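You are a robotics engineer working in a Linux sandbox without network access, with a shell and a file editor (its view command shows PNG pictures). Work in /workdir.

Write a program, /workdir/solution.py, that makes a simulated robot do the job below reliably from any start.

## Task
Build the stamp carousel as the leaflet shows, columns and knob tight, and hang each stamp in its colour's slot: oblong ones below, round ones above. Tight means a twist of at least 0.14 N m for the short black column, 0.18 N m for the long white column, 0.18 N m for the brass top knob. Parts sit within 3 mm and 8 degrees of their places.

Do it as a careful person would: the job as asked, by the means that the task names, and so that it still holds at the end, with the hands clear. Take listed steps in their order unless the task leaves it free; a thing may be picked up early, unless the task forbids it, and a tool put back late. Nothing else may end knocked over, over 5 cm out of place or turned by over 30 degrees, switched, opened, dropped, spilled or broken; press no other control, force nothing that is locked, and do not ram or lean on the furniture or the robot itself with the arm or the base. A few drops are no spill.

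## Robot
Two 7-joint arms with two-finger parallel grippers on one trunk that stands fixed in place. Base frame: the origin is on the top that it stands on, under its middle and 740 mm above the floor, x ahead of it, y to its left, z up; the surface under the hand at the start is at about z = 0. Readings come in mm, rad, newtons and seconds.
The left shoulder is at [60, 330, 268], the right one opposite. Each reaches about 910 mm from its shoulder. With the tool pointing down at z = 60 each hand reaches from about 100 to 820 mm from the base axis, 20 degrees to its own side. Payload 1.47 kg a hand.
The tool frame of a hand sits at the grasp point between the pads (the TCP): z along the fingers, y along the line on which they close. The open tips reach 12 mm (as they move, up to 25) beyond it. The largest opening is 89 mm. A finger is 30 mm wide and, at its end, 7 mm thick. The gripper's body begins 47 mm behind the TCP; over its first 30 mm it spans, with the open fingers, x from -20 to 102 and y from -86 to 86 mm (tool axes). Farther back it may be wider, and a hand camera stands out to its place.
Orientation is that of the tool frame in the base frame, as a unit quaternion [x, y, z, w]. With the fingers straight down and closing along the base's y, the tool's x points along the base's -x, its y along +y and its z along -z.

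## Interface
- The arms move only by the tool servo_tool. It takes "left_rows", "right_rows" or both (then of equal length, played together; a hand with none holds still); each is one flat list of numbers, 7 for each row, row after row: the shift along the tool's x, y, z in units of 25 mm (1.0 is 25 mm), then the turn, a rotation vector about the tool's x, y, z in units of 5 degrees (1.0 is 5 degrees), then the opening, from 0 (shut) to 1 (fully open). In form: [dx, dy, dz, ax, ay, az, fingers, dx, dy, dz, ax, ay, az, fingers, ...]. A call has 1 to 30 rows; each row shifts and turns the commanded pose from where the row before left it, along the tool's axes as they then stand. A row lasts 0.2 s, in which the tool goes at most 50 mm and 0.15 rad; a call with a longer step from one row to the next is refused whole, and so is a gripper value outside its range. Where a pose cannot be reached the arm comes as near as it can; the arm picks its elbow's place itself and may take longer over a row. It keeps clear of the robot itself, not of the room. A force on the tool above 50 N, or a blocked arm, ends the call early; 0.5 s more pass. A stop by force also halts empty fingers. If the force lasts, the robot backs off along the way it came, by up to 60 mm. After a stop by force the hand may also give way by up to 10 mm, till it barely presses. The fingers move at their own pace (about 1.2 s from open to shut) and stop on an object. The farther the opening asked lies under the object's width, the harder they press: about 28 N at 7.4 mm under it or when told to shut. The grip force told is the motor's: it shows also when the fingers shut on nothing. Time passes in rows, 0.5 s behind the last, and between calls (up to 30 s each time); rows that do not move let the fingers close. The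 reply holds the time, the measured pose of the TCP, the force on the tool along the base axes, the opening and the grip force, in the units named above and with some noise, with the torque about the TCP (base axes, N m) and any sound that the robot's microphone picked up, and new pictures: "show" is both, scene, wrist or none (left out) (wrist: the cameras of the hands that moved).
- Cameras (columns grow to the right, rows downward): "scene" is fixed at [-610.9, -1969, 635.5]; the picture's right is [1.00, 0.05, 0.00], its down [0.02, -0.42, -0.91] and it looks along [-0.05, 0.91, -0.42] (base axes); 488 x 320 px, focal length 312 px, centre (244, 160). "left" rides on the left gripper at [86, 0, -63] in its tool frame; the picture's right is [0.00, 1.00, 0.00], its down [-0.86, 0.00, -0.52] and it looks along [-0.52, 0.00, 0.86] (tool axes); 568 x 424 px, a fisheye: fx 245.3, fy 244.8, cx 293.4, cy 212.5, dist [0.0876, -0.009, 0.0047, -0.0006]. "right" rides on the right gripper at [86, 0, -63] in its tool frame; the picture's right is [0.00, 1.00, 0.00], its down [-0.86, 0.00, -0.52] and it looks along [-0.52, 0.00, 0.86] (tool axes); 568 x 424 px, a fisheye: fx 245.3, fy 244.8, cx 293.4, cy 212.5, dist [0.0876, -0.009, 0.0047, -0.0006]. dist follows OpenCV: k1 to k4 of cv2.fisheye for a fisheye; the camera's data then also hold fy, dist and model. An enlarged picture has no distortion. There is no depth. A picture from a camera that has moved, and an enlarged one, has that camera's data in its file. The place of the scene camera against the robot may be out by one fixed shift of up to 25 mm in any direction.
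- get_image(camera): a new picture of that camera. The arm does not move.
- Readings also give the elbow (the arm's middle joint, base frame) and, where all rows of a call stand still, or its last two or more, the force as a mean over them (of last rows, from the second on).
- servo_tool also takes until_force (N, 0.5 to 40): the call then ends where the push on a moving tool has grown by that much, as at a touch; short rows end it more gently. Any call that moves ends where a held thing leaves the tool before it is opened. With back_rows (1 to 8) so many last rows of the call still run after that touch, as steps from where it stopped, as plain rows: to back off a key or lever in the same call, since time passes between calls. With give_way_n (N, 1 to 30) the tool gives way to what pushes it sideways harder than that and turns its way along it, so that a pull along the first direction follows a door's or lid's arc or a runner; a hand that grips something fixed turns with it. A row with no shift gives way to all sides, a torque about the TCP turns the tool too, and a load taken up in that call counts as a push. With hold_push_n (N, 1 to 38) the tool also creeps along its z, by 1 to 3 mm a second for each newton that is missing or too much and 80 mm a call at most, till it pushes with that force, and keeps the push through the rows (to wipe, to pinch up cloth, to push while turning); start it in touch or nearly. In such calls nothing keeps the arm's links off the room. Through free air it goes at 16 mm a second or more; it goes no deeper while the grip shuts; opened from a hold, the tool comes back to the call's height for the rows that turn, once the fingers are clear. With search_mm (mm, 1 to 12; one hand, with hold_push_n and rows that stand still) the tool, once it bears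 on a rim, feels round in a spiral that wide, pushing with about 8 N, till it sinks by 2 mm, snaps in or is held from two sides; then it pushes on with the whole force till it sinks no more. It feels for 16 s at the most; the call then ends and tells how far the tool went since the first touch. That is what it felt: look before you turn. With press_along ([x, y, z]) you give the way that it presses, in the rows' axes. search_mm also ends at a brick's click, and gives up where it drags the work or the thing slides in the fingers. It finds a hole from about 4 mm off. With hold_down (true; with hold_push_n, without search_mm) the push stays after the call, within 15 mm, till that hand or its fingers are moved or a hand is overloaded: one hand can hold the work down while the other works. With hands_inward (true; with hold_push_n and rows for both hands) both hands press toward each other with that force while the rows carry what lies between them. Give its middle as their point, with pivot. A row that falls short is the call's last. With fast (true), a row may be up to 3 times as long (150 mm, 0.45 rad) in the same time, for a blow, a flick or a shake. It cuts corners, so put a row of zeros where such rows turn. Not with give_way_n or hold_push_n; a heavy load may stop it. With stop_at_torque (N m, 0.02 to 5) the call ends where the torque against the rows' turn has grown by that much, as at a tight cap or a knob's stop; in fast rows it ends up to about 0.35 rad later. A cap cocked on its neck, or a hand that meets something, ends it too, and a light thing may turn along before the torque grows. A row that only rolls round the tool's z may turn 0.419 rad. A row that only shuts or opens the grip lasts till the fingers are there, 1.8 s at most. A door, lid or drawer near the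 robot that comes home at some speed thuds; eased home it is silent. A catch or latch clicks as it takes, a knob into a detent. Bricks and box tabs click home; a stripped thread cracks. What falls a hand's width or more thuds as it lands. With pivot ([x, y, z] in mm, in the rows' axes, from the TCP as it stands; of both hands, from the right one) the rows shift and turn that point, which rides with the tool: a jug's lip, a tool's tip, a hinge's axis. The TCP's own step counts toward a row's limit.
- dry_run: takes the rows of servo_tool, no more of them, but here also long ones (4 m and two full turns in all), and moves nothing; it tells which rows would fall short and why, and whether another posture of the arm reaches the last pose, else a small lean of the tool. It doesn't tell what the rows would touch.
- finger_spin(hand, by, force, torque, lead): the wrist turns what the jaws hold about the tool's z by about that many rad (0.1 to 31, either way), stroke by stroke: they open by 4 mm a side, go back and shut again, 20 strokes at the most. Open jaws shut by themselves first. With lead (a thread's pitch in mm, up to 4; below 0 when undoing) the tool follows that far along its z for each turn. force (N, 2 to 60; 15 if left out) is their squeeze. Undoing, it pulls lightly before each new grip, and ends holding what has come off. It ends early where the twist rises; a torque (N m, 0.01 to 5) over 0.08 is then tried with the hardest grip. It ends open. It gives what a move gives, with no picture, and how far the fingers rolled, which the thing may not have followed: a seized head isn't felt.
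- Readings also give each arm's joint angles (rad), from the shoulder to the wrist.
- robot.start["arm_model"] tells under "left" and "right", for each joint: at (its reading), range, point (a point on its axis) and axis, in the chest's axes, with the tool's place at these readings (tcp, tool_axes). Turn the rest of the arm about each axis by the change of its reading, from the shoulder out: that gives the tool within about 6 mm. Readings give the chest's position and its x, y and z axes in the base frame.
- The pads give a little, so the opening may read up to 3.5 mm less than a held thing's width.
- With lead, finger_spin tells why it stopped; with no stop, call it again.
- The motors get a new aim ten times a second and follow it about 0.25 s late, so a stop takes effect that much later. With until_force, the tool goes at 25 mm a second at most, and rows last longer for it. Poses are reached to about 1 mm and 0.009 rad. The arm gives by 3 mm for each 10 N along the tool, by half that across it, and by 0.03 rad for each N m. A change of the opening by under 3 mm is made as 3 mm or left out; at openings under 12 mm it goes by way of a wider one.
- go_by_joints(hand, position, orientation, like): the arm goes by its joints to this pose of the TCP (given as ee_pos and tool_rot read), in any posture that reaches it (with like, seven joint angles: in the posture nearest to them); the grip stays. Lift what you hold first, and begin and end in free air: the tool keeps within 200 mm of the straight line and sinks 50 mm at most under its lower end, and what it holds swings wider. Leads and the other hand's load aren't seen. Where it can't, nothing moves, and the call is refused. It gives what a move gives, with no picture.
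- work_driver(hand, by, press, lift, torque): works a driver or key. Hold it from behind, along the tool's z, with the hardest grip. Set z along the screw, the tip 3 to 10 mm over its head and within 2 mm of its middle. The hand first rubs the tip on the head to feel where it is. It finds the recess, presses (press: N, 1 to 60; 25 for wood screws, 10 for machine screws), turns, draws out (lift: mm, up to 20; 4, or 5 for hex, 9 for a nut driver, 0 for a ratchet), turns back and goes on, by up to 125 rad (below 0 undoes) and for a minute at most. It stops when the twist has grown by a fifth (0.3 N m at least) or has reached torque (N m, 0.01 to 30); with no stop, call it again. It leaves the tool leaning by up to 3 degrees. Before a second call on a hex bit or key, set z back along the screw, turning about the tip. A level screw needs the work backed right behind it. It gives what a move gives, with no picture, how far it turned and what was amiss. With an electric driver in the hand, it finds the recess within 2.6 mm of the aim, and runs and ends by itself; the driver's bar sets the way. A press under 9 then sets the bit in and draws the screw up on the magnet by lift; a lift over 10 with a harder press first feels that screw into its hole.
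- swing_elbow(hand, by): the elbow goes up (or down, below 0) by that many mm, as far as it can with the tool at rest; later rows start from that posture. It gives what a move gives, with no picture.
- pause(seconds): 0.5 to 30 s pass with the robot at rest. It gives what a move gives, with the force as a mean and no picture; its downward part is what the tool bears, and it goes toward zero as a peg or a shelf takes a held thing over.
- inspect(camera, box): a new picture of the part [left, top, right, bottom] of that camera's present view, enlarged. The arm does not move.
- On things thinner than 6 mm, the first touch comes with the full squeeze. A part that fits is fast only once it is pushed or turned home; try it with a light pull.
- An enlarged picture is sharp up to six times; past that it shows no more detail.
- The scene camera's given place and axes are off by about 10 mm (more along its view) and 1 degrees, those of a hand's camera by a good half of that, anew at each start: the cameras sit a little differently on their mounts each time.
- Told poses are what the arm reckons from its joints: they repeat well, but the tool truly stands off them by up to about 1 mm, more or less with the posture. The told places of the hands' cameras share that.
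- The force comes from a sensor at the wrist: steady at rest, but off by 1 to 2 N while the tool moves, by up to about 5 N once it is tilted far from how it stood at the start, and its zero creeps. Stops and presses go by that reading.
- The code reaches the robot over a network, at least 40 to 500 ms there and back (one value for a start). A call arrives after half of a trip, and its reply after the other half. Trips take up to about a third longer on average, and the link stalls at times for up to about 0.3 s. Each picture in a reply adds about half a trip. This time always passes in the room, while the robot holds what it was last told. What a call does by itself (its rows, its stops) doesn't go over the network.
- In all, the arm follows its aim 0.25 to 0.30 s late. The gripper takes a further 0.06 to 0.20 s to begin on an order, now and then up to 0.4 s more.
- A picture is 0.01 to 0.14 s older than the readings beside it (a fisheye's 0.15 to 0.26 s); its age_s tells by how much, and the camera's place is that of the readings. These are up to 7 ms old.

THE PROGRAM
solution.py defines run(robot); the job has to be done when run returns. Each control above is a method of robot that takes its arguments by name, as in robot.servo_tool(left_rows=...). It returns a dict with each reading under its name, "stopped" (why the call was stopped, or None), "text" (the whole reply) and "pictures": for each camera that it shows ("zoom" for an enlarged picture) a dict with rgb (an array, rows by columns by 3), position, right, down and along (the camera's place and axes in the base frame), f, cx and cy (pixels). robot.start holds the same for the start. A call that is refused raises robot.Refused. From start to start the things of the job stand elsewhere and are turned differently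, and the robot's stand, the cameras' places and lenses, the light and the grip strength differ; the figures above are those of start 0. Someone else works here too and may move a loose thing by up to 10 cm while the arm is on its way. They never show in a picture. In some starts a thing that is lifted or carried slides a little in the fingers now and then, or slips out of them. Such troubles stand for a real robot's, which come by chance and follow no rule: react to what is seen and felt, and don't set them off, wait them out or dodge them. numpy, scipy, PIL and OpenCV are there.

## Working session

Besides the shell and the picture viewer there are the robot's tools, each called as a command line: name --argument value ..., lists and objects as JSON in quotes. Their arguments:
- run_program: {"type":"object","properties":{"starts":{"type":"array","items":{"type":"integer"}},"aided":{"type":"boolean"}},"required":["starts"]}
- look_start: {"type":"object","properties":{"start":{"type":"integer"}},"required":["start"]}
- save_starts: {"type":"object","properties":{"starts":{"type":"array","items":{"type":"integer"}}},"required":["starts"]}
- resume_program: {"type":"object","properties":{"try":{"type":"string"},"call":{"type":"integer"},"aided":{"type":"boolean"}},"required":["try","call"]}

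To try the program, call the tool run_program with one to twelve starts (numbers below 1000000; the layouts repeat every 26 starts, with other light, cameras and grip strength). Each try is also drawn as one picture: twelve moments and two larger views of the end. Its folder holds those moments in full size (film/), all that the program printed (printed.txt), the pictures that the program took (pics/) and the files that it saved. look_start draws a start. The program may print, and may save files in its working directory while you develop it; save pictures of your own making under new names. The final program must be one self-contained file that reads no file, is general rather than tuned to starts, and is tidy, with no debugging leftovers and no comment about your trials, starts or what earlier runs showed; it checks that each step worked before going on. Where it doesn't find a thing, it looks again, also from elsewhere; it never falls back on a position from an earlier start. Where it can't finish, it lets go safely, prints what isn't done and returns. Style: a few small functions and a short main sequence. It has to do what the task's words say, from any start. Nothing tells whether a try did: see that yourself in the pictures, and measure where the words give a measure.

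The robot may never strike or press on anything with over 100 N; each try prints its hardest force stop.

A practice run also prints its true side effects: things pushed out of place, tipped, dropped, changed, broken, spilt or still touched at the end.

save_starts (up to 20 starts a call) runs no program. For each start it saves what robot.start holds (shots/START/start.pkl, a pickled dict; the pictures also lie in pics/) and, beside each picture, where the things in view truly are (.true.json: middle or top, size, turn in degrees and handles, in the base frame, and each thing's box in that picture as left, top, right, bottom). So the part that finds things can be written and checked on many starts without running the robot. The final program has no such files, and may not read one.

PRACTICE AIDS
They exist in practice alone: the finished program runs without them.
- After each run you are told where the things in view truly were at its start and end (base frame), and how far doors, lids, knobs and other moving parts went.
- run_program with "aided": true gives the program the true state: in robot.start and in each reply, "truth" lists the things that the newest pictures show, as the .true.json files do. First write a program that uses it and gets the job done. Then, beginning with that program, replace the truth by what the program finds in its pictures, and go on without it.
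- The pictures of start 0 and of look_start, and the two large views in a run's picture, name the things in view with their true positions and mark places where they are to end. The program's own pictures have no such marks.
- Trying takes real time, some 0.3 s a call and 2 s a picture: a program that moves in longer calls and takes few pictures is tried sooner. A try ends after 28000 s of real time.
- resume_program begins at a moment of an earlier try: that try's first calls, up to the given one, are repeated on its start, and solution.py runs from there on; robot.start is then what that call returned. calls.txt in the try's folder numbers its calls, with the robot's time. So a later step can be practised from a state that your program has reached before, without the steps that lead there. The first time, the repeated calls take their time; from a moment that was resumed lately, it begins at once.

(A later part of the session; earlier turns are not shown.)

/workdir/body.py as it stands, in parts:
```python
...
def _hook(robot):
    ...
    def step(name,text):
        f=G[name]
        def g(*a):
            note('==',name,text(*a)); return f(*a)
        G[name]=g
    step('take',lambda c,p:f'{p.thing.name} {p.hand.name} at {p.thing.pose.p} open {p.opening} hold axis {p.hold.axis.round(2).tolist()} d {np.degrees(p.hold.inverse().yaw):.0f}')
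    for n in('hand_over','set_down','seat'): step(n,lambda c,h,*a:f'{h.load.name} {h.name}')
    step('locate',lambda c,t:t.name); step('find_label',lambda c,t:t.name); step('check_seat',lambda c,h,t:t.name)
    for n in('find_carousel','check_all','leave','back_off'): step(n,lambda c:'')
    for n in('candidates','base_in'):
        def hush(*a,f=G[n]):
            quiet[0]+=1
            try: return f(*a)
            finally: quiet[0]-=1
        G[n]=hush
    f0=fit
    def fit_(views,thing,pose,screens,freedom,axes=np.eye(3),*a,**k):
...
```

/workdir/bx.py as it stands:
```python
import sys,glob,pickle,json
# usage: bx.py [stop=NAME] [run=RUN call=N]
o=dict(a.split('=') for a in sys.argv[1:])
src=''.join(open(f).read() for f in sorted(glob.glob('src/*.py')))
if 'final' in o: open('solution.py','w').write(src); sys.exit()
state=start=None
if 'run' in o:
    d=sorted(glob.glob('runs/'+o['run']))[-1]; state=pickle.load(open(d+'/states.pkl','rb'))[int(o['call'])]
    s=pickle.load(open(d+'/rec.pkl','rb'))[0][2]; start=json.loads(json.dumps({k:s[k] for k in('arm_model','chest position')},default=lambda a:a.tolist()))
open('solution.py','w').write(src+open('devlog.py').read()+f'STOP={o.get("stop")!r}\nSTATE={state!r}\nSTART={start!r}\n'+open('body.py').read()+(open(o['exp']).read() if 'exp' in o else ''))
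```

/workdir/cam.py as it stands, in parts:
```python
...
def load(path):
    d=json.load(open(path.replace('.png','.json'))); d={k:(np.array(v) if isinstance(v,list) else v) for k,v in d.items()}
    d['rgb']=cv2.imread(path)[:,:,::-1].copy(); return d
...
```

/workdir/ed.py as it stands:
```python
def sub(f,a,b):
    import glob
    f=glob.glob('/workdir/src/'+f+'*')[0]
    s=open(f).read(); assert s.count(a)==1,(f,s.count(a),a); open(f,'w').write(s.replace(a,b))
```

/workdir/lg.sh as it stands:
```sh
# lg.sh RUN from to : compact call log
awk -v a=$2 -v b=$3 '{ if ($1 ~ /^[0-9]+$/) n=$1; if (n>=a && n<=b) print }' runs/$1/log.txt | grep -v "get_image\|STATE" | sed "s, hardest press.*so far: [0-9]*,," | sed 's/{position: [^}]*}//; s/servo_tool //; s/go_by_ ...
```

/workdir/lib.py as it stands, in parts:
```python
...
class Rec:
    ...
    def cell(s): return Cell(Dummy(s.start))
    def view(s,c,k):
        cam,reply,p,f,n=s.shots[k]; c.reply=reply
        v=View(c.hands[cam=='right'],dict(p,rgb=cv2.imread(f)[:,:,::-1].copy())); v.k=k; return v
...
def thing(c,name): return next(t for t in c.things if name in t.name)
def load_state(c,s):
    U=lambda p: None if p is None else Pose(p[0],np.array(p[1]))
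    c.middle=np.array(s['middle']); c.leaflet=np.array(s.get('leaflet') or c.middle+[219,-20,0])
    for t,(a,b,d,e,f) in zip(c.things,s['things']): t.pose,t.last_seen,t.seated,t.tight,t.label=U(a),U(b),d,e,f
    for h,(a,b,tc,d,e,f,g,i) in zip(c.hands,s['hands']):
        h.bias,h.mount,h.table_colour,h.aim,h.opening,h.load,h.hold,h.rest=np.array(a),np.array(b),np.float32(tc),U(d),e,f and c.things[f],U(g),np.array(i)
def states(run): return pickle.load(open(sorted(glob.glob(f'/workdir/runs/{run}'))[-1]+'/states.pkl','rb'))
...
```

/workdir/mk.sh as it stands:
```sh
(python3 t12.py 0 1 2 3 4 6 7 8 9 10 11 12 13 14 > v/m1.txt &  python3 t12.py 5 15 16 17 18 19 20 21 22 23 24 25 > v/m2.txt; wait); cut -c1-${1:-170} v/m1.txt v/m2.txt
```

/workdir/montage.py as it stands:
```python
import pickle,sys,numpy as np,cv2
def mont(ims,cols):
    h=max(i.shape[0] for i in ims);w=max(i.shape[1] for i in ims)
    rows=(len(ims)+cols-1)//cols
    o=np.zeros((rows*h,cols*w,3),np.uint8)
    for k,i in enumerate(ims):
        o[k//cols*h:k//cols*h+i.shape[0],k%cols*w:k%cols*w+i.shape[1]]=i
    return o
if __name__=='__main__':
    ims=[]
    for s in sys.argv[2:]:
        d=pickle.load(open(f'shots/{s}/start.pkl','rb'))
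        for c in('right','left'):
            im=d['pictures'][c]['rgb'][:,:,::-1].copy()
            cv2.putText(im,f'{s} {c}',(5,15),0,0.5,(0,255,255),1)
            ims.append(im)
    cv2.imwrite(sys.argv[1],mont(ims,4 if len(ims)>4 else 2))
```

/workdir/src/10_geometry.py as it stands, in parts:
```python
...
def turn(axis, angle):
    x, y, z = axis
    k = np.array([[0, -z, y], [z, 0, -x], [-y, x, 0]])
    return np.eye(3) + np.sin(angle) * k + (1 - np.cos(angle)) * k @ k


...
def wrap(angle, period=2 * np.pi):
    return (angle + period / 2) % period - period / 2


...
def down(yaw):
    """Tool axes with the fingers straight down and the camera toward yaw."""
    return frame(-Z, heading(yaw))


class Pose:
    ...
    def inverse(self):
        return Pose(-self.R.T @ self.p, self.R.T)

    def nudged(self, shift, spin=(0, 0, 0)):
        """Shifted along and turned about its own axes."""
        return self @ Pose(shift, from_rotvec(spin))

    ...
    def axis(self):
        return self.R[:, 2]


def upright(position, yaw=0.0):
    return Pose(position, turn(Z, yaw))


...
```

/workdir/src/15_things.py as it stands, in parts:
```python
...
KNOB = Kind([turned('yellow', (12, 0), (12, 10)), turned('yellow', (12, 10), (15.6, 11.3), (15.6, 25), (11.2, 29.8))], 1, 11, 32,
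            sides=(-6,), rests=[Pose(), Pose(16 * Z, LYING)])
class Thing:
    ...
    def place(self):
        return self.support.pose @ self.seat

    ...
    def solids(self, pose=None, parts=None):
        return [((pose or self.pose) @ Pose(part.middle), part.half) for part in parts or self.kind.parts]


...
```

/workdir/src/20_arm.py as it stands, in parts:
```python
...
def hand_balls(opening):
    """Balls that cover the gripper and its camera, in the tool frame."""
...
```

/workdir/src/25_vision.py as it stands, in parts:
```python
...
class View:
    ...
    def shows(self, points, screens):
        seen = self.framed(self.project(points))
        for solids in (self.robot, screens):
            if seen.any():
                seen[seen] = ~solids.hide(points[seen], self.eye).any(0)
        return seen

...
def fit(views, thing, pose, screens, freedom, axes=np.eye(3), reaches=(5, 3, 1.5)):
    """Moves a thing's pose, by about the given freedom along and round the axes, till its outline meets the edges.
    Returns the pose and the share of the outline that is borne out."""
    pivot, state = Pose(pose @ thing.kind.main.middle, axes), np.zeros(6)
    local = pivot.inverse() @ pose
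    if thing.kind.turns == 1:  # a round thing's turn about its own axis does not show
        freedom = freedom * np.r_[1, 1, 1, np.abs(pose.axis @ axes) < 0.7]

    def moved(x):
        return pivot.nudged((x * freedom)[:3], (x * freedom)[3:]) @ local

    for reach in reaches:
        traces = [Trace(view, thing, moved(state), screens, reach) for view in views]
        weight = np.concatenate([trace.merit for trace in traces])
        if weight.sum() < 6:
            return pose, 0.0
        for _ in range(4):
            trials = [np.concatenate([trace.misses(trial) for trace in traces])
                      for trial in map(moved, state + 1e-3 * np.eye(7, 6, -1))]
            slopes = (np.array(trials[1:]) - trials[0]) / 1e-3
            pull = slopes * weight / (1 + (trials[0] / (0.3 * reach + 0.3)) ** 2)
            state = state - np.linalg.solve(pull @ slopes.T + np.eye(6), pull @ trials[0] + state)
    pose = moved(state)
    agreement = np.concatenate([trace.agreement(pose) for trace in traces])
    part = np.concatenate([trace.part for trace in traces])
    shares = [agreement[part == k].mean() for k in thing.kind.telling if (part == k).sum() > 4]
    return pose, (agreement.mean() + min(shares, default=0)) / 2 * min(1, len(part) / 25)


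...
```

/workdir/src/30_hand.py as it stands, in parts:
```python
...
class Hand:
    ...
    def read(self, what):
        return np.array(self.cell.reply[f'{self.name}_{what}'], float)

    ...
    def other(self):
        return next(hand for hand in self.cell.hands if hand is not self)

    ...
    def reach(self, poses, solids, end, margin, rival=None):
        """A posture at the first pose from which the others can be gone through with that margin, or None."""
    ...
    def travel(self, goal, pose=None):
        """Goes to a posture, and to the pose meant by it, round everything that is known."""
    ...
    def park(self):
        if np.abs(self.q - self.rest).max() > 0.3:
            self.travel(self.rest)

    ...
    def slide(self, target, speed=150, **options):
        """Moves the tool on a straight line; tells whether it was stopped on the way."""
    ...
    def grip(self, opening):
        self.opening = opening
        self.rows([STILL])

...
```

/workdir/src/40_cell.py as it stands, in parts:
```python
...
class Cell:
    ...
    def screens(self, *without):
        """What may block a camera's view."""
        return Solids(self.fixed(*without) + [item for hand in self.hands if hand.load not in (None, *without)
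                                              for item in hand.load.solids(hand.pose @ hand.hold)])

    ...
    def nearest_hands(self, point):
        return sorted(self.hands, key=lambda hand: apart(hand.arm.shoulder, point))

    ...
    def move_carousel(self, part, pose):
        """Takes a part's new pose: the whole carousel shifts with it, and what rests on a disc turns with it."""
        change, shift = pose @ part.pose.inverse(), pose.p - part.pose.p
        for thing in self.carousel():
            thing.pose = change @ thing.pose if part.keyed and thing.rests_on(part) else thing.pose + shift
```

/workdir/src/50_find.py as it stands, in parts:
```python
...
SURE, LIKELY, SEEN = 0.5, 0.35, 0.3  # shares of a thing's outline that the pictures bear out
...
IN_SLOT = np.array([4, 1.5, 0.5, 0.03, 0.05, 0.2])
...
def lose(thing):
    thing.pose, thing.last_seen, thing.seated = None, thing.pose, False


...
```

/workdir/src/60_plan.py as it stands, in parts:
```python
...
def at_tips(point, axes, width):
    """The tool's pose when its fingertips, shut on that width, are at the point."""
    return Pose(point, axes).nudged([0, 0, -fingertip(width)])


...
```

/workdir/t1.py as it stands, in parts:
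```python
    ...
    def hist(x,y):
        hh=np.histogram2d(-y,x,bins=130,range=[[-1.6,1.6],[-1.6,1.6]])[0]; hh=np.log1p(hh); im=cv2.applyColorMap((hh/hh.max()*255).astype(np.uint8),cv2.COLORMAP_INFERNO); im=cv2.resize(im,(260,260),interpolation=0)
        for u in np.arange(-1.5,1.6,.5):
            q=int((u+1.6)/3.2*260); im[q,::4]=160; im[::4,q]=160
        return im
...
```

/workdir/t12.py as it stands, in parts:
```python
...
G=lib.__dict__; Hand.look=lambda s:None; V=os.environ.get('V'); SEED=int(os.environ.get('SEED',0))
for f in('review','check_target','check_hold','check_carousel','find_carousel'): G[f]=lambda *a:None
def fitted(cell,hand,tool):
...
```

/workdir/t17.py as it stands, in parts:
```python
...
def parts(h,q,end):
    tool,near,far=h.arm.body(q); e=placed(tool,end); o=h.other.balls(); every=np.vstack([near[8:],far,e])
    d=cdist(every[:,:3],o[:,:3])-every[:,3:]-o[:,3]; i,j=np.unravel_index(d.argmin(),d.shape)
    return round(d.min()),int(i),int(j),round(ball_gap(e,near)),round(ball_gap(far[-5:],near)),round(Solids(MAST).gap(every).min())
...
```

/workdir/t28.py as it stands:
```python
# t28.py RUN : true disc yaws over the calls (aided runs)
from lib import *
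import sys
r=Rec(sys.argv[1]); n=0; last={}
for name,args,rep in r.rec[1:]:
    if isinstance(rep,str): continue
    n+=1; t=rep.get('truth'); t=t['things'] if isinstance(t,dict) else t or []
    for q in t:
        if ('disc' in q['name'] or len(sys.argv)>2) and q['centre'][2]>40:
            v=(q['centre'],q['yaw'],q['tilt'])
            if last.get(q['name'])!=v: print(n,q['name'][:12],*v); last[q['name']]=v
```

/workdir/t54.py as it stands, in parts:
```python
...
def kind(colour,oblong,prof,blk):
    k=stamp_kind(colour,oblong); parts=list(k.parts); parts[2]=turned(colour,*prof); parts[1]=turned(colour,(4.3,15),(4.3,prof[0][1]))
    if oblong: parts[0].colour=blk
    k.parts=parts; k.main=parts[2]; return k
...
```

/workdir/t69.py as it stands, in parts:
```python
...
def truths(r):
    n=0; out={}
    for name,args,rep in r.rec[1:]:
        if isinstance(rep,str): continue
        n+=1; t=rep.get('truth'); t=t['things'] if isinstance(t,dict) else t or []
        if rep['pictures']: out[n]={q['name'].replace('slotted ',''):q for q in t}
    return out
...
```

```bash
cd /workdir; ls start0 start0/pics shots/0 shots/0/pics; python3 -c "
import json;d=json.load(open('shots/0/pics/000_left.true.json'));print({k:(v if k!='things' else v[:3]) for k,v in d.items()})"; T=1 W=200 sh lg.sh 042_start70 468 481
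```

```text
shots/0:
pics
start.pkl

shots/0/pics:
000_left.json
000_left.png
000_left.true.json
000_right.json
000_right.png
000_right.true.json
000_scene.json
000_scene.png
000_scene.true.json

start0:
pics

start0/pics:
000_left.json
000_left.png
000_right.json
000_right.png
000_scene.json
000_scene.png
{'time_s': 0.0, 'things': [{'name': 'large slotted disc', 'centre': [194.0, 517.0, 8.0], 'size': [183.0, 183.0, 16.0], 'yaw': -128.0, 'tilt': 0, 'foot_top_z': [0.0, 16.0], 'box': [326, -68, 485, 90]}, {'name': 'red oblong stamp', 'centre': [79.0, 60.0, 33.0], 'size': [42.0, 22.0, 65.0], 'yaw': -107.0, 'tilt': 0, 'foot_top_z': [0.0, 65.0], 'box': [37, -58, 102, -5]}, {'name': 'orange oblong stamp', 'centre': [349.0, -295.0, 33.0], 'size': [42.0, 22.0, 65.0], 'yaw': -59.0, 'tilt': 0, 'foot_top_z': [0.0, 65.0], 'box': [-12, 146, 1, 167]}]}
# fit check_hold small disc q0.60 d[-0.   0.7 -0.9] w[-0.2  0.1  0.6] at[316.2 162.9 227.1]
470 1049.8 L {n:1,d:[0.0,-0.6,0.9],o:0,w:[0.0,-0.0,-1.0]} p[316.4,162.1,254.8] F[0.1,0.1,-1.3] T[-0.02,0.02,0.0] w30.7
471 1054.4 L {uf:2.5,n:19,d:[0.2,-0.0,55.0],o:0} p[316.5,161.8,206.1] F[0.0,0.2,0.2] T[-0.03,-0.01,0.0] w30.7 TOUCH19
# fit find_on_carousel small disc q0.57 d[-0.3  0.4  0. ] w[0.  0.  0.6] at[316.7 162.7 176. ]
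474 1057.2 L {n:1,d:[0.0,0.0,-0.0],o:0,w:[0.0,-0.0,1.0]} p[316.6,161.8,206.1] F[-0.1,0.0,0.2] T[0.0,-0.01,0.01] w30.7
475 1058.7 L {n:1,o:45} p[316.5,161.8,206.1] F[0.1,-0.2,0.0] T[0.02,0.01,0.0] w44.5
# == check_seat small disc
478 1061.8 L {n:2,d:[-0.0,-0.0,-39.5],o:45} p[316.5,162.0,246.2] F[0.2,0.0,-0.2] T[-0.03,0.01,0.01] w44.5
# fit find_on_carousel small disc q0.58 d[-0.2 -0.2  0. ] w[ 0.   0.  -0.3] at[316.5 162.9 176. ]
# == take brass knob left at [142.4  63.1   0. ] open 50 hold axis [-0.0, 0.0, -1.0] d 133
479 1063.2 L {n:1,o:50} p[316.5,161.8,245.3] F[-0.1,0.2,-0.1] T[-0.05,-0.01,0.0] w50.6
480 1065.5 go L  p[240.4,89.2,334.7] F[0.6,0.2,0.1] T[-0.04,0.09,0.0] w50.6 dq0.01 j[0.92,-0.61,0.01,2.28,-0.0,1.47,-1.08]
481 1067.7 go L  p[142.3,63.2,109.8] F[0.2,-0.2,-0.1] T[0.03,0.03,0.0] w50.6 dq0.03 j[1.24,-0.48,0.03,2.86,0.02,0.76,-0.01]
```

View /workdir/runs/042_start70/film.png

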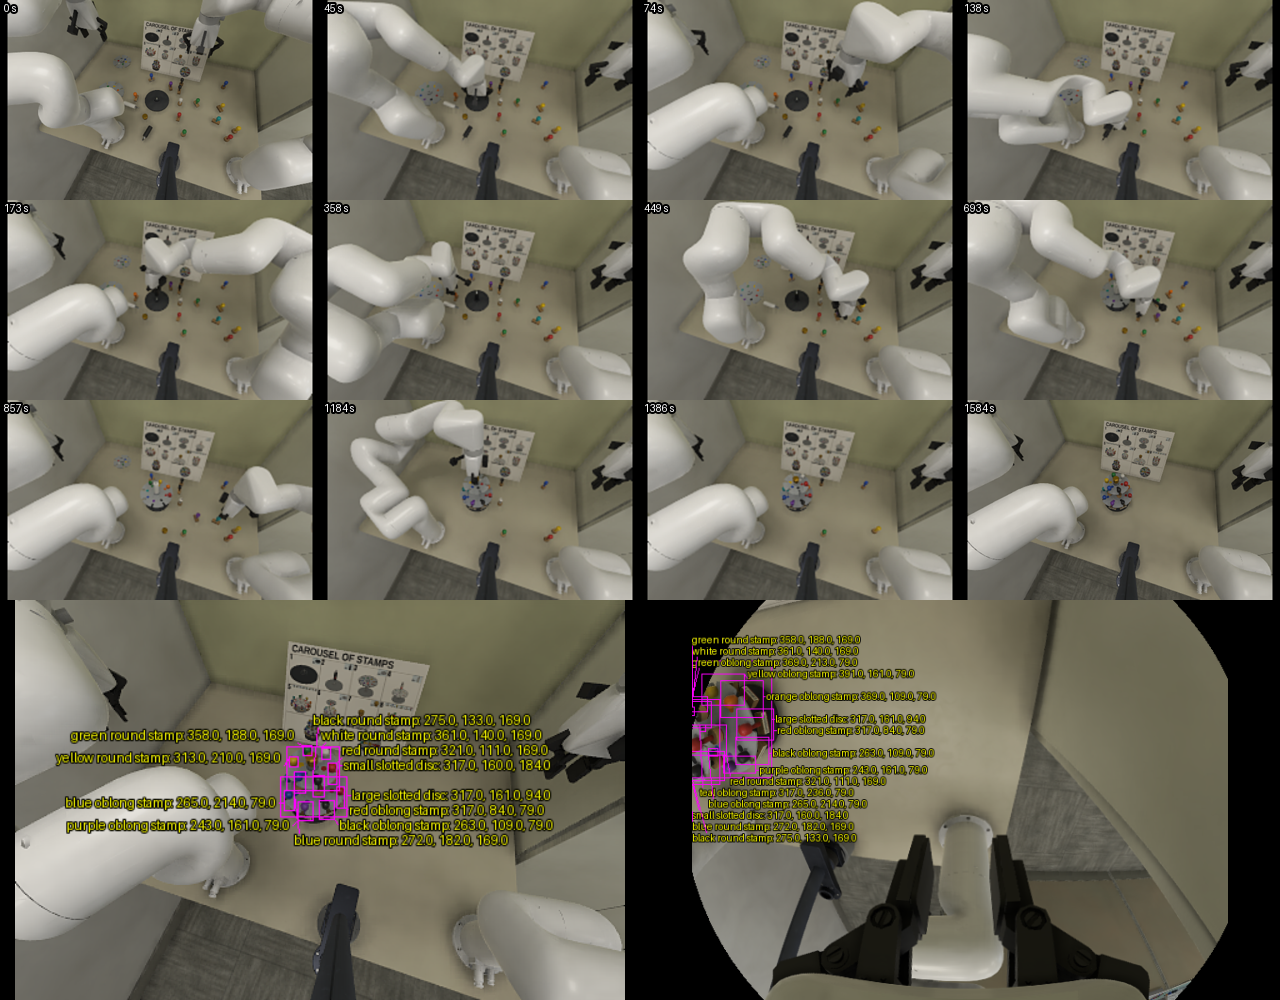

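```bash
cd /workdir; cat >> t70.py <<'E'
    if os.environ.get('A'): print('    ',' '.join(f"{np.array(h)[:3,1].mean():4.1f}>{np.array(h)[-6:,1].mean():4.1f}" for name,h in hist.items()))
E
A=1 python3 t70.py '04[0-2]*' | grep "^ "
```

```text
      0.5> 0.5  0.7> 0.7  0.5> 0.5  0.7> 0.7  1.5> 1.5  0.8> 1.5  1.5> 1.5  0.7> 0.0  0.6> 0.6  0.0> 0.0 -0.2>-0.2  0.5> 0.5  1.4> 1.4  1.6> 1.6
      0.5> 0.6  1.5> 0.8  0.5> 0.6  0.7> 0.0  0.6> 0.5  0.7> 0.8  1.5> 1.6  0.7> 0.8  1.5> 1.5  0.7> 0.7  0.9> 0.0 -0.4>-0.4 -0.2>-0.2  0.9> 0.9
      0.5> 0.5  0.7> 0.7
      1.5> 1.5  1.5> 1.4  1.5> 2.0  0.7> 0.7  0.5> 0.5  1.5> 0.7  0.6> 0.5  0.1> 0.1  0.5> 0.5  1.7> 1.2  0.3> 0.3  0.5> 0.5  0.9> 0.9  0.7> 0.7
     
      0.5> 1.5  0.7> 0.7  0.5> 0.5  0.7> 0.0  1.5> 0.5  1.5> 0.0  0.5> 0.5  0.7> 1.5  1.5> 1.5  1.2> 1.2  0.7> 0.7  0.5> 0.5  0.0> 0.0  1.6> 1.6
      0.5> 0.6  0.0> 0.8  0.5>-0.5  1.5> 1.5  1.5> 1.6  1.5> 2.2  0.5> 0.6  0.0> 0.8  0.6> 0.6  0.3> 0.3  0.7> 0.7  0.6> 0.6  0.6> 0.6  0.7> 0.7
      1.6> 0.5  0.8> 0.7  0.6> 0.5  0.1> 0.0  1.5> 0.5  0.1> 0.7  0.6> 0.5  0.8> 1.5  0.5> 0.5  1.6> 1.1  0.0> 0.0  0.5> 0.5  1.1> 1.1  0.2> 0.0
     
      0.6> 0.6  1.5> 1.5  0.6> 0.6  1.6> 0.9  0.6> 0.6  0.2> 0.2  0.6> 0.6  1.5> 1.5  0.7> 0.7  0.6> 0.6  1.6> 0.8  0.7> 0.7  0.6> 1.0  0.7> 0.7
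      0.5> 0.5  1.5> 0.7  0.5> 1.5  1.5> 1.5  1.5> 0.5  0.7> 0.7  0.5> 0.5  0.7> 0.0  0.5> 0.5  1.7> 1.2  1.6> 1.6  0.6> 0.6  1.4> 1.4 -0.1>-0.1
      0.5> 0.5  0.7> 1.5  0.5> 0.5  0.7> 1.5  1.5> 1.5  0.7> 0.7  0.5> 0.5  0.0> 0.0  1.5> 1.5  0.7> 0.7  0.0>-0.4  0.5> 0.5  0.7> 0.7  1.4> 1.4
      1.5> 1.5  1.5> 1.5  1.5> 0.5  0.8> 0.0  0.5> 0.5  0.8> 0.7  0.5> 0.5  1.5> 0.7  0.5> 0.5  1.4> 0.9 -0.2>-0.2  0.5> 0.5  0.9> 0.5  0.7> 0.7
      0.6> 0.5  0.1> 0.0  1.6> 1.5  0.8> 0.7  0.6> 0.5  0.8> 0.7  0.6> 0.5  0.8> 0.7  0.5> 0.5  0.9> 0.9  0.3> 0.3  0.5> 0.5  1.4> 1.4  0.3> 0.3
     
      1.5> 0.5  0.7> 0.7  1.5> 1.5  2.2> 0.0  0.5> 0.5  0.7> 0.0  0.5> 0.5  0.0> 0.0  0.5> 0.5  0.9> 0.9  1.1> 1.1  0.5> 0.5  0.6> 0.6  0.7> 0.7
      1.5> 0.5  0.7> 0.7  1.5> 1.5  0.7> 0.7  0.5> 0.5  1.5> 0.8  0.5> 0.5  0.7> 0.8  0.6> 0.6  0.7> 0.7  0.6> 0.6  0.5> 0.6  0.3> 0.3  1.1> 1.1
      0.6> 0.6  0.9> 0.8  1.6> 1.5  1.6> 1.5  1.7> 1.5  0.8> 0.7  0.6> 0.5  0.9> 0.0  1.7> 1.7  0.3> 0.3  0.3> 0.3 -0.3>-0.2  1.2> 1.2  0.3> 0.3
      1.5> 0.5  1.5> 0.0  0.5> 0.5  0.7> 0.0  0.5> 0.5  1.2> 0.7  0.5> 2.5  0.0> 1.5  0.5> 0.5  0.4> 0.4  1.2> 1.2  0.5> 0.5  0.4> 0.4 -0.1>-0.1
      0.5> 3.5  0.1> 0.0  0.5> 0.5  0.8> 0.0  0.5> 1.5  0.7> 0.7  0.5> 0.5  0.7> 1.5  0.7> 0.7 -0.2>-0.2  1.1> 1.1  1.7> 1.7  1.6> 1.6  1.4> 1.4
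      0.5> 0.5  0.7> 0.7  1.5> 0.5  1.5> 0.8  1.5> 0.5  0.7> 0.8  1.5> 0.5  1.5> 0.0 -0.5>-0.5  1.7> 0.9  2.0> 2.0  1.6> 1.6  0.6> 0.6  0.7> 0.7
     -0.5> 1.5  0.0> 0.7  1.5> 1.5  1.5> 1.5  1.5> 0.5  0.7> 0.7  0.5> 0.5  0.0> 0.0  0.5> 0.5  0.7> 0.7  0.9> 0.9  0.5> 0.5  0.7> 0.7  0.4> 0.4
      0.5> 1.5 -0.7> 0.0  0.5> 0.5  0.7> 0.0  1.5> 0.5  1.5> 0.7  0.5> 0.5  0.7> 1.5  0.5> 0.5  1.4> 0.2  0.7> 0.7  1.5> 1.5  1.2> 1.2  1.1> 1.1
```

```bash
cd /workdir; T=1 W=170 sh lg.sh 042_start70 438 469; python3 t28.py 042_start70 all | awk '$1>=430 && $1<470' | awk '{printf "%s | ", $0} END {print ""}' | cut -c1-1500
```

```text
438 998.7 L {n:1,o:0} p[421.5,46.8,69.1] F[0.2,0.1,-0.2] T[-0.02,0.02,0.0] w22.1
439 1000.3 L {n:4,d:[0.0,0.0,-85.0],o:0} p[421.9,47.0,153.4] F[-0.2,-0.5,-0.6] T[0.07,-0.02,0.0] w22.1
# == seat black oblong stamp left
440 1001.8 go L  p[326.3,56.5,228.3] F[0.0,0.0,0.1] T[0.0,0.0,-0.01] w22.1 dq0.02 j[0.76,-0.29,0.04,2.34,0.01,1.09,-1.12]
441 1003.4 go L  p[240.6,84.2,159.6] F[-0.1,0.0,-0.4] T[-0.01,-0.01,0.0] w22.1 dq0.01 j[0.93,-0.48,0.01,2.7,0.01,0.92,-1.41]
# fit check_hold black oblong stamp q0.66 d[0.  0.6 0. ] w[ 0.   0.  -0.3] at[240.1  84.2  90.6]
# fit check_carousel large disc q0.65 d[-1.1 -0.5  0. ] w[0.  0.  0.2] at[315.3 161.9  86. ]
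444 1006.5 L {n:1,d:[0.0,-0.6,0.0],o:0} p[240.9,84.1,159.6] F[0.1,-0.3,-0.6] T[0.04,0.01,0.0] w22.1
445 1008.5 L {uf:3,n:2,d:[-0.0,-0.0,31.0],o:0} p[241.4,83.5,129.4] F[0.1,0.0,-0.2] T[-0.01,0.02,0.01] w22.1
446 1012.0 L {uf:4,n:13,d:[-30.5,0.3,-0.0],o:0} p[262.1,104.6,128.7] F[0.3,-0.1,-0.5] T[0.0,0.04,0.0] w22.1
447 1014.2 L {uf:2.5,n:8,d:[-9.0,0.1,-0.0],o:0} p[265.7,108.9,129.0] F[-0.1,0.0,-0.1] T[-0.01,-0.01,0.0] w22.1 TOUCH7
448 1015.4 L {uf:6,n:1,d:[0.7,-0.0,10.0],o:0} p[264.9,108.2,119.4] F[0.1,-0.2,0.0] T[0.02,0.02,0.01] w22.1
449 1017.1 L {uf:2.5,n:4,d:[-0.0,-0.0,6.0],o:0} p[265.0,108.4,115.2] F[-0.2,0.0,0.4] T[-0.01,-0.03,0.01] w22.1 TOUCH4
450 1018.3 L {n:1,o:31} p[265.0,108.4,115.1] F[0.0,0.1,0.0] T[-0.02,0.0,0.01] w30.7
# == check_seat black oblong stamp
453 1021.4 L {n:2,d:[0.0,0.0,-51.0],o:31} p[265.2,108.6,165.9] F[0.0,-0.1,-0.1] T[0.01,-0.01,-0.01] w30.7
# fit find_on_carousel black oblong stamp q0.66 d[ 2.3 -0.1 -0.2] w[ 0.1  3.4 -0.5] at[264.8 109.2  45.9]
# == take small disc left at [564.7 512.8   0. ] open 49 hold axis [0.0, 0.0, -1.0] d -75
454 1022.8 L {n:1,o:49} p[265.2,108.6,166.1] F[0.1,-0.1,0.0] T[0.0,0.01,0.0] w48.6
455 1024.8 go L  p[265.1,108.4,225.7] F[-0.2,-0.1,-0.2] T[0.0,-0.03,0.01] w48.6 dq0.01 j[0.87,-0.59,-0.04,2.58,-0.02,1.15,-1.5]
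456 1026.7 go L  p[308.4,271.4,356.7] F[0.2,0.0,0.3] T[0.01,0.03,0.01] w48.6 dq0.01 j[0.24,-0.76,-0.01,2.3,-0.0,1.59,-0.75]
457 1029.1 go L  p[564.3,513.2,110.2] F[-0.1,-0.2,-0.3] T[0.03,-0.02,0.0] w48.6 dq0.02 j[-0.33,0.36,-0.02,1.93,0.01,0.85,-0.02]
# fit check_target small disc q0.75 d[ 0.2 -0.4  0. ] w[0. 0. 0.] at[564.9 512.4   0. ]
460 1031.9 L {n:1,d:[0.1,0.5,-0.0],o:49} p[564.5,512.0,109.9] F[-0.2,-0.3,-0.1] T[0.03,-0.02,0.0] w48.6
461 1036.0 L {uf:3,n:3,d:[0.0,0.0,79.5],o:49} p[564.9,512.0,30.1] F[-0.2,-0.2,0.2] T[0.03,-0.04,0.0] w48.6
# fit check_target small disc q0.68 d[-0.1  0.1  0. ] w[0.  0.  0.1] at[564.8 512.4   0. ]
464 1040.0 L {n:1,o:0} p[565.0,512.1,30.3] F[-0.8,-0.3,0.3] T[0.12,-0.03,0.04] w30.7
465 1041.6 L {n:4,d:[0.0,0.0,-85.0],o:0} p[564.8,512.1,114.8] F[-0.1,0.0,-1.0] T[0.01,-0.01,0.0] w30.7
# == seat small disc left
466 1044.0 go L  p[383.0,291.0,338.6] F[0.1,0.0,-0.9] T[-0.01,0.01,0.0] w30.7 dq0.01 j[0.12,-0.52,-0.0,2.2,0.01,1.46,-1.09]
467 1046.2 go L  p[316.8,162.2,256.4] F[0.1,0.2,-1.5] T[0.01,0.01,0.0] w30.7 dq0.01 j[0.59,-0.59,-0.01,2.49,-0.01,1.24,-2.16]
# fit check_hold small disc q0.60 d[-0.   0.7 -0.9] w[-0.2  0.1  0.6] at[316.2 162.9 227.1]
439 black oblong [423.0, 47.0, 117.0] 6.0 0 | 440 black oblong [327.0, 56.0, 192.0] -19.0 0 | 441 black oblong [241.0, 84.0, 123.0] -44.0 0 | 442 black oblong [241.0, 83.0, 123.0] -44.0 0 | 445 black oblong [241.0, 83.0, 93.0] -44.0 0 | 446 black oblong [262.0, 104.0, 92.0] -44.0 0 | 447 black oblong [266.0, 108.0, 93.0] -44.0 1 | 448 black oblong [265.0, 107.0, 83.0] -44.0 1 | 449 black oblong [265.0, 107.0, 79.0] -44.0 1 | 450 black oblong [265.0, 108.0, 79.0] -44.0 0 | 465 small slotte [565.0, 513.0, 93.0] 95.0 0 | 466 small slotte [383.0, 291.0, 317.0] 6.0 0 | 467 small slotte [317.0, 162.0,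 234.0] -82.0 0 | 
```

```bash
cd /workdir; python3 - <<'E'
from ed import sub
sub('25','''    if thing.kind.turns == 1:  # a round thing's turn about its own axis does not show
''','''    hidden = thing.kind.labels and all(view.shows(pose @ thing.kind.parts[0].probes, screens).mean() < 0.3 for view in views)
    if thing.kind.turns == 1 or hidden:  # the turn about its own axis does not show
''')
E
cat > t71.py <<'E'
# end views: stamps' offsets against truth
from t69 import *
E=[]
for d in sorted(sum((glob.glob('runs/'+a) for a in sys.argv[1:]),[])):
    run=d[5:]; r=Rec(run); T=truths(r); c=r.cell(); S=states(run)
    F=[v for k,v in S.items() if not isinstance(k,int) and v[1]=='find_carousel']
    if not F or not T or not any(T.values()): continue
    load_state(c,F[-1][7]); c.move_carousel(thing(c,F[-1][2]),Pose(F[-1][4][0],np.array(F[-1][4][1])))
    if not all(t.seated for t in c.things): continue
    vs=[r.view(c,k) for k in range(F[-1][6]-4,F[-1][6])]
    last={}
    for n in sorted(T): last.update(T[n])
    o=[]
    for t in c.things:
        if t.hangs:
            D=last[t.support.name]; off=(upright([*D['centre'][:2],0],np.radians(D['yaw']))@t.seat).inverse()@np.array(last[t.name]['centre'],float)
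            p,q=fit(vs,t,t.place,c.screens(t),IN_SLOT*[1,1,1,0,0,1],t.place.R); e=t.place.inverse()@p
            E.append((t.keyed,*off[:2],*e.p[:2],q)); o.append('%.1f/%.1f'%(off[0],e.p[0])+('' if q>.5 else '(%.2f)'%q))
    print(run,*o)
E=np.array(E,float)
for k in(1,0):
    A=E[E[:,0]==k]; print(k,A.mean(0),A.std(0),(A[:,3:5]-A[:,1:3]).std(0))
E
python3 t71.py '04[0-2]*'
```

```text
040_start28 0.5/0.2 0.7/-0.2 0.5/-0.3 0.7/-0.5 1.5/1.0 1.5/1.4 1.5/1.4 0.0/0.6 0.6/0.2 0.0/0.6 -0.2/0.5 0.5/1.0 1.4/1.0 1.6/0.8
040_start29 0.6/0.1 0.8/0.8 0.6/1.8 0.0/0.5 0.5/1.3 0.8/0.3 1.6/0.0 0.8/-0.3 1.5/0.7 0.7/0.8 0.0/0.9 -0.4/0.9 -0.2/0.5 0.9/0.4
040_start38 1.5/1.1 1.4/0.9 1.5/1.4 0.7/-0.4 0.5/-0.2 0.7/0.9 0.5/1.0 0.1/0.8 0.5/0.5 1.2/2.2 0.3/0.6 0.5/0.8 0.9/0.4 0.7/0.3
040_start41 1.5/1.2 0.7/0.0 0.5/0.3 0.0/-0.7 0.5/0.4 0.0/0.3 0.5/0.6 1.5/1.3 1.5/0.9 1.2/0.8 0.7/0.2 0.5/0.6 0.0/0.4 1.6/1.4
041_start42 0.6/2.0 0.8/0.6 -0.5/-0.1 1.5/-1.1 1.6/-0.1 2.2/0.6 0.6/0.9 0.8/1.2 0.6/0.7 0.3/0.8 0.7/0.4 0.6/0.7 0.6/0.5 0.7/0.4
041_start43 0.5/-0.2 0.7/0.3 0.5/2.1 0.0/1.1 0.5/1.7 0.7/0.1 0.5/-0.5 1.5/-0.9 0.5/0.5 1.1/1.5 0.0/0.3 0.5/0.6 1.1/0.9 0.0/0.4
041_start45 0.6/-0.3 1.5/-0.9 0.6/0.1 0.9/0.0 0.6/0.8 0.2/1.2 0.6/1.8 1.5/1.0 0.7/0.7 0.6/0.6 0.7/1.0 0.7/0.7 1.1/0.4 0.7/0.4
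041_start46 0.5/0.2 0.7/0.7 1.5/1.8 1.5/0.9 0.5/0.9 0.7/0.1 0.5/-0.5 0.0/-0.2 0.5/0.8 1.2/1.4 1.6/0.7 0.6/0.6 1.4/1.4 -0.1/0.6
041_start48 0.5/0.7 1.5/1.8 0.5/1.3 1.5/-0.0 1.5/0.6 0.7/0.1 0.5/0.7 0.0/0.2 1.5/0.8 0.7/0.5 -0.5/0.3 0.5/0.8 0.7/0.3 1.4/0.3
041_start49 1.5/0.6 1.5/1.1 0.5/1.4 0.0/0.1 0.5/0.2 0.7/1.0 0.5/-0.0 0.7/0.3 0.5/0.6 0.9/1.6 -0.2/0.5 0.5/1.1 0.4/0.8 0.7/0.4
041_start50 0.5/0.3 0.0/0.3 1.5/2.4 0.7/0.5 0.5/0.6 0.7/0.1 0.5/-0.3 0.7/-0.5 0.5/0.5 0.9/1.5 0.3/0.4 0.5/0.6 1.4/1.2 0.3/0.3
042_start52 0.5/0.3 0.7/0.4 1.5/1.9 0.0/0.1 0.5/0.5 0.0/0.2 0.5/-0.0 0.0/-0.1 0.5/0.6 0.9/0.7 1.1/0.9 0.5/0.8 0.6/0.4 0.7/0.4
042_start56 0.5/0.3 0.7/0.9 1.5/1.6 0.7/-0.1 0.5/0.3 0.8/0.8 0.5/0.2 0.8/-0.0 0.6/0.4 0.7/0.6 0.6/0.6 0.6/0.5 0.3/0.6 1.1/0.5
042_start57 0.6/-0.0 0.8/0.2 1.5/1.7 1.5/1.1 1.5/1.1 0.7/0.7 0.5/0.4 0.0/-0.0 1.7/1.0 0.3/0.6 0.3/0.3 -0.2/0.5 1.2/0.8 0.3/0.2
042_start66 0.5/0.5 0.0/0.6 0.5/2.1 0.0/0.0 0.5/0.2 0.7/-0.7 2.5/0.5 1.5/0.2 0.5/0.7 0.4/0.7 1.2/0.3 0.5/0.8 0.4/0.7 -0.1/0.3
042_start70 3.5/2.9 0.0/-0.3 0.5/0.9 0.0/0.0 1.5/2.2 0.7/0.8 0.5/0.2 1.5/0.0 0.7/1.1 -0.2/1.0 1.1/0.7 1.7/1.1 1.6/0.8 1.4/1.0
042_start75 0.5/0.8 0.7/0.9 0.5/1.7 0.8/-0.3 0.5/-0.0 0.8/-0.0 0.5/0.2 0.0/0.4 -0.5/0.5 0.9/1.2 2.0/1.0 1.6/0.9 0.6/0.3 0.7/0.9
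042_start77 1.5/0.9 0.7/1.3 1.5/2.3 1.5/0.8 0.5/0.4 0.7/-0.0 0.5/-0.4 0.0/-0.0 0.5/0.5 0.7/0.8(0.50) 0.9/0.8 0.5/0.5 0.7/0.7 0.4/0.4
042_start79 1.5/1.5 0.0/-0.1 0.5/0.4 0.0/-1.2 0.5/0.2 0.7/1.3 0.5/1.3 1.5/2.2 0.5/0.8 0.0/1.5 0.7/0.4 1.5/1.4 1.2/0.5 1.1/1.0
1 [ 1.   0.8 -0.1  0.5 -0.1  0.7] [0.  0.6 0.9 0.8 0.8 0.1] [0.7 0.8]
0 [ 0.   0.7  0.1  0.7 -0.   0.8] [0.  0.5 0.7 0.3 0.6 0.1] [0.5 0.5]
```

```bash
cd /workdir; python3 - <<'E'
from ed import sub
sub('50','''ON_STUD = np''','''ALONG_SLOT = np.array([4, 1.5, 0.5, 0, 0, 0])
ON_STUD = np''')
sub('70','''def check_seat(cell, hand, thing):''','''def push_home(cell, hand, posture, tool, stamp):
    """Pushes a stamp to the end of its slot with a corner of the shut fingers."""
    clear = tool + RUN_UP * stamp.place.R[:, 0]
    hand.other.park()
    hand.grip(0)
    hand.travel(posture, clear)
    hand.slide(tool, speed=10, until_force=2.5)
    hand.slide(clear)
    stamp.last_seen = stamp.place
    check_seat(cell, hand, stamp)


def check_seat(cell, hand, thing):''')
sub('70','''            lose(thing)
        elif thing.kind is KNOB''','''            lose(thing)
        elif thing.hangs:
            pose, quality = fit(views, thing, thing.pose, cell.screens(thing), ALONG_SLOT, thing.place.R)
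            crept = (thing.place.inverse() @ pose).p[0]
            if quality > SURE and crept > 2.4:
                thing.pose, thing.seated = thing.place.nudged(crept * X), False
        elif thing.kind is KNOB''')
sub('70','left their slots and','left their places and')
sub('60','''def plan_handover(''','''def plan_push(cell, stamp):
    """The hand, posture and last pose for pushing in a stamp that hangs right, but short of its slot's end; or None."""
    place, off = stamp.place, stamp.place.inverse() @ stamp.pose
    if stamp.hangs and (np.abs(off.p) < [12, 3, 2]).all() and stamp.faces_right(stamp.pose):
        for hand, lean in product(cell.nearest_hands(place.p), (-0.26, -0.47, -0.62)):
            axes = down(place.yaw) @ turn(Y, lean)
            tool = at_tips(place @ [11, 0, 54] + 15 * axes[:, 0], axes, 0)
            posture = hand.reach([tool + RUN_UP * place.R[:, 0], tool], cell.solids(stamp), hand_balls(0), 3)
            if posture is not None:
                return hand, posture, tool
    return None


def plan_handover(''')
sub('60','''# What a grasp is asked''','''RUN_UP = 30  # from how far out a stamp is pushed
# What a grasp is asked''')
sub('15','''    def rests_on(self''','''    def faces_right(self, pose):
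        return not self.keyed or abs(wrap(pose.yaw - self.place.yaw)) < np.radians(5.5)

    def rests_on(self''')
sub('50','''home and not (thing.keyed and abs(off.yaw) > np.radians(5.5))''','''home and thing.faces_right(pose)''')
sub('80','''    elif not hand:
''','''    elif not hand and (plan := plan_push(cell, thing)):
        push_home(cell, *plan, thing)
    elif not hand:
''')
E
python3 - <<'E'
from lib import *
a=down(0)@turn(Y,-0.26); print(a[:,2],a[:,0])
for run in('042_start70','042_start57','042_start66','042_start79'):
    r=Rec(run); c=r.cell(); S=states(run); F=[v for k,v in S.items() if not isinstance(k,int) and v[1]=='find_carousel']; load_state(c,F[-1][7]); c.reply=r.last; o=[]
    for t in c.things:
        if t.hangs:
            p=plan_push(c,t); o.append(p and (p[0].name[0],round(np.degrees(np.arccos(-p[2].axis[2])))))
    print(run,o,[k for k in S if isinstance(k,int)][-1])
E
```

```text
[-0.3  0.  -1. ] [ 1.   0.  -0.3]
042_start70 [('l', 15), ('l', 15), ('l', 15), ('l', 15), ('l', 15), None, None, ('l', 15), ('l', 15), ('l', 15), ('l', 15), ('l', 15), ('l', 15), ('l', 15)] 671
042_start57 [('l', 15), ('l', 15), None, ('l', 15), None, None, ('l', 15), None, ('l', 15), ('l', 15), ('l', 15), None, None, None] 999
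042_start66 [('r', 15), ('r', 15), ('l', 15), ('l', 15), ('l', 15), ('l', 15), ('l', 15), ('r', 15), ('r', 15), ('r', 15), ('l', 15), ('l', 15), ('l', 15), ('r', 15)] 769
042_start79 [('l', 15), ('l', 15), ('l', 15), ('l', 15), ('l', 15), None, ('l', 15), ('l', 15), ('l', 15), ('l', 15), ('l', 15), ('l', 15), ('l', 15), ('l', 15)] 743
```

```bash
cd /workdir; python3 - <<'E'
from ed import sub
sub('60','''        for hand, lean in product(cell.nearest_hands(place.p), (-0.26, -0.47, -0.62)):
            axes = down(place.yaw) @ turn(Y, lean)
            tool = at_tips(place @ [11, 0, 54] + 15 * axes[:, 0], axes, 0)
''','''        for quarter, hand, lean in product((0, 1, -1, 2), cell.nearest_hands(place.p), (0.26, 0.47, 0.62)):
            touch = place.nudged([11, 0, 54], lean * Y)
            tool = at_tips(touch @ [7 if quarter % 2 else 15, 0, 0], touch.R @ down(quarter * np.pi / 2), 0)
''')
E
cat > t72.py <<'E'
from lib import *
for run in('042_start70','042_start57','042_start66','042_start79'):
    r=Rec(run); c=r.cell(); S=states(run); F=[v for k,v in S.items() if not isinstance(k,int) and v[1]=='find_carousel']; load_state(c,F[-1][7]); c.reply=r.last; o=[]
    for t in c.things:
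        if t.hangs:
            p=plan_push(c,t); o.append(p and (p[0].name[0],round(np.degrees(np.arccos(-p[2].axis[2]))),round(np.degrees(wrap(p[2].yaw-t.place.yaw)))))
    print(run,o,[k for k in S if isinstance(k,int)][-1])
E
python3 t72.py; sh mk.sh 150
```

```text
042_start70 [('l', 15, 0), ('l', 15, 0), ('l', 15, 0), ('l', 15, 0), ('l', 15, 0), None, None, ('l', 15, 0), ('l', 15, 0), ('l', 15, 0), ('l', 15, 0), ('l', 15, 0), ('l', 15, 0), ('l', 15, 0)] 671
042_start57 [('l', 15, 0), ('l', 15, 0), ('l', 27, 90), ('l', 15, 0), None, None, ('l', 15, 0), None, ('l', 15, 0), ('l', 15, 0), ('l', 15, 0), None, None, ('l', 15, 90)] 999
042_start66 [('r', 15, 0), ('r', 15, 0), ('l', 15, 0), ('l', 15, 0), ('l', 15, 0), ('l', 15, 0), ('l', 15, 0), ('r', 15, 0), ('r', 15, 0), ('r', 15, 0), ('l', 15, 0), ('l', 15, 0), ('l', 15, 0), ('r', 15, 0)] 769
042_start79 [('l', 15, 0), ('l', 15, 0), ('l', 15, 0), ('l', 15, 0), ('l', 15, 0), None, ('l', 15, 0), ('l', 15, 0), ('l', 15, 0), ('l', 15, 0), ('l', 15, 0), ('l', 15, 0), ('l', 15, 0), ('l', 15, 0)] 743Traceback (most recent call last):
  File "/workdir/t12.py", line 62, in <module>
    attempt(c,make_room); c.shaken=False; build(c); attempt(c,leave)
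                                          ~~~~~^^^
  File "<string>", line 1842, in build
  File "<string>", line 1819, in attempt
  File "<string>", line 1776, in check_all
  File "<string>", line 563, in fit
TypeError: 'NoneType' object is not iterable
Traceback (most recent call last):
  File "/workdir/t12.py", line 62, in <module>
    attempt(c,make_room); c.shaken=False; build(c); attempt(c,leave)
                                          ~~~~~^^^
  File "<string>", line 1842, in build
  File "<string>", line 1819, in attempt
  File "<string>", line 1776, in check_all
  File "<string>", line 563, in fit
TypeError: 'NoneType' object is not iterable
```

```bash
cd /workdir; sed -i "s/'check_carousel','find_carousel')/'check_carousel','find_carousel','check_all')/" t12.py; sh mk.sh 150
```

```text
0 OK  89 438 28s Lshbl/l11/p6 Lgrob DOWN Rgrro/l15/p6 Ryero/l36/p6
1 OK  97 499 44s Lshbl/p6 Lorob DOWN Rrero DOWN Rpuob/l27/p6 DOWN Lbrkn/l27/p6 DOWN Rgrro/l15/p6 Lblro/l15/p6 Rblro/l15/p6
2 OK  93 509 28s Rshbl/l11 DOWN Lblob DOWN Lbrkn DOWN Lblro DOWN Llowh/l11/p6 Rwhro/l27/p6 Rblro/l27/p6
3 OK  86 458 21s Lshbl/l11/p6 Lbrkn DOWN Ryero DOWN Lladi/l15/p6 Ryeob/p6
4 OK  99 501 24s Lyeob DOWN Lblro DOWN Lblob DOWN Rreob DOWN Rgrob/l36/p6 Lgrro/p6
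6 OK  86 450 12s Rlowh DOWN Rreob DOWN Lpuob/p6
7 OK  83 429 13s Llowh/l11 Rblob/l27/p6 Rwhro/l15/p6 Rblro/l27/p6
8 OK  99 466 22s Lladi/l15/p6 Rlowh/l11/p6 DOWN Ryeob/l15/p6 Rblob/l27/p6 Rrero/l27/p6 Rblro/l27/p6
9 OK  80 438 32s Lshbl/l11 Lgrro DOWN Lladi/l15/p6 Rlowh/l11/p6 !there is no free way for the left ar Rblro/l15/p6
10 OK  96 504 32s Lteob DOWN Lgrob DOWN Lorob DOWN Rlowh DOWN Llowh/p6 Lbrkn/l15/p6 DOWN
11 OK  106 531 82s Lshbl/l11 Lorob DOWN Rblob DOWN Lyeob DOWN Lladi/l15/p6 Llowh/l11 Lblob/l36/p6 Lpuob/l27/p6 DOWN Rwhro/l27/p6 Lyero/p6
12 OK  79 433 14s Rblob DOWN Llowh/l11 Rpuob/l27/p6 Rwhro/l15/p6
13 OK  90 458 48s Rshbl/l15/p6 DOWN Rbrkn DOWN Rreob/l15/p6 Rteob/l27/p6 Rpuob/l15/p6 Rgrro/l15/p6 Rblro/l15/p6
14 OK  87 488 21s Lshbl/l11 DOWN Lgrob DOWN Ryeob DOWN Lladi/l15/p6 Rreob/l27/p6 Rblob/l27/p6 Rwhro/l27/p6
5 OK  131 617 95s Rshbl/l11 DOWN Lrero DOWN Lteob DOWN Lladi/l15/p6 Llowh/l11/p6 DOWN Rreob/l36/p6 DOWN Ryeob/l15/p6 Lteob/l36/p6 Rblob/l15/p6
15 OK  77 422 17s Ryero DOWN Lladi/l15/p6 Rpuob/l27/p6 Rwhro/l27/p6 Rblro/l27/p6
16 OK  84 449 19s Lshbl DOWN Lshbl/l11 Rblro DOWN Lladi/l15/p6 Rlowh/l11/p6 Rorob/l27/p6 Rgrob/l15/p6 Rwhro/l15/p6
17 OK  87 442 22s Lteob DOWN Lwhro DOWN Ryeob/p6 Rblob/l27/p6 Rrero/p6 Rblro/l27/p6
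18 OK  90 460 17s Lshbl/l11 Lorob DOWN Lbrkn/l15/p6 DOWN Lpuob DOWN Llowh/l11 Ryero/l15/p6
19 OK  84 454 17s Rbrkn DOWN Rblob DOWN Llowh/l11 Ryeob/l15/p6 Rgrro/l27/p6
20 OK  87 449 18s Lshbl/l11 Rbrkn DOWN Rblro DOWN Llowh/l19/p6 Ryeob/l27/p6 Rgrob/l15/p6
21 OK  95 480 30s Lshbl/l36/p6 Lblob DOWN Lladi/l15/p6 Llowh/l11 Rorob/l27/p6 Rgrob/l27/p6 DOWN Lblob/l27/p6 Rpuob/l15/p6 Lbrkn/p6
22 OK  88 453 16s Rorob DOWN Ryeob/l15/p6 Rpuob/l15/p6 Rgrro/l27/p6
23 OK  90 450 18s Rbrkn DOWN Lladi/l15/p6 Llowh/l11 Rgrob/l27/p6 Rwhro/l27/p6
24 OK  98 480 26s Rbrkn DOWN Rrero DOWN Rladi/p6 Rlowh DOWN Lblob/p6 Rblob/l15/p6 Rwhro/l15/p6
25 OK  90 457 23s Rgrob DOWN Rblro DOWN Rreob/p6 Lorob/l27/p6
```

```bash
cd /workdir; python3 - <<'E'
s=open('body.py').read()
s=s.replace("for n in('find_carousel','check_all'","step('push_home',lambda c,h,*a:f'{a[-1].name} {h.name}')\n    for n in('find_carousel','check_all'")
open('body.py','w').write(s)
E
python3 bx.py run=042_start70 call=671; grep -n "^67[01] " runs/042_start70/calls.txt | cut -c1-150
```

```text
670:670 1535.0 s servo_tool
671:671 1536.6 s servo_tool
```

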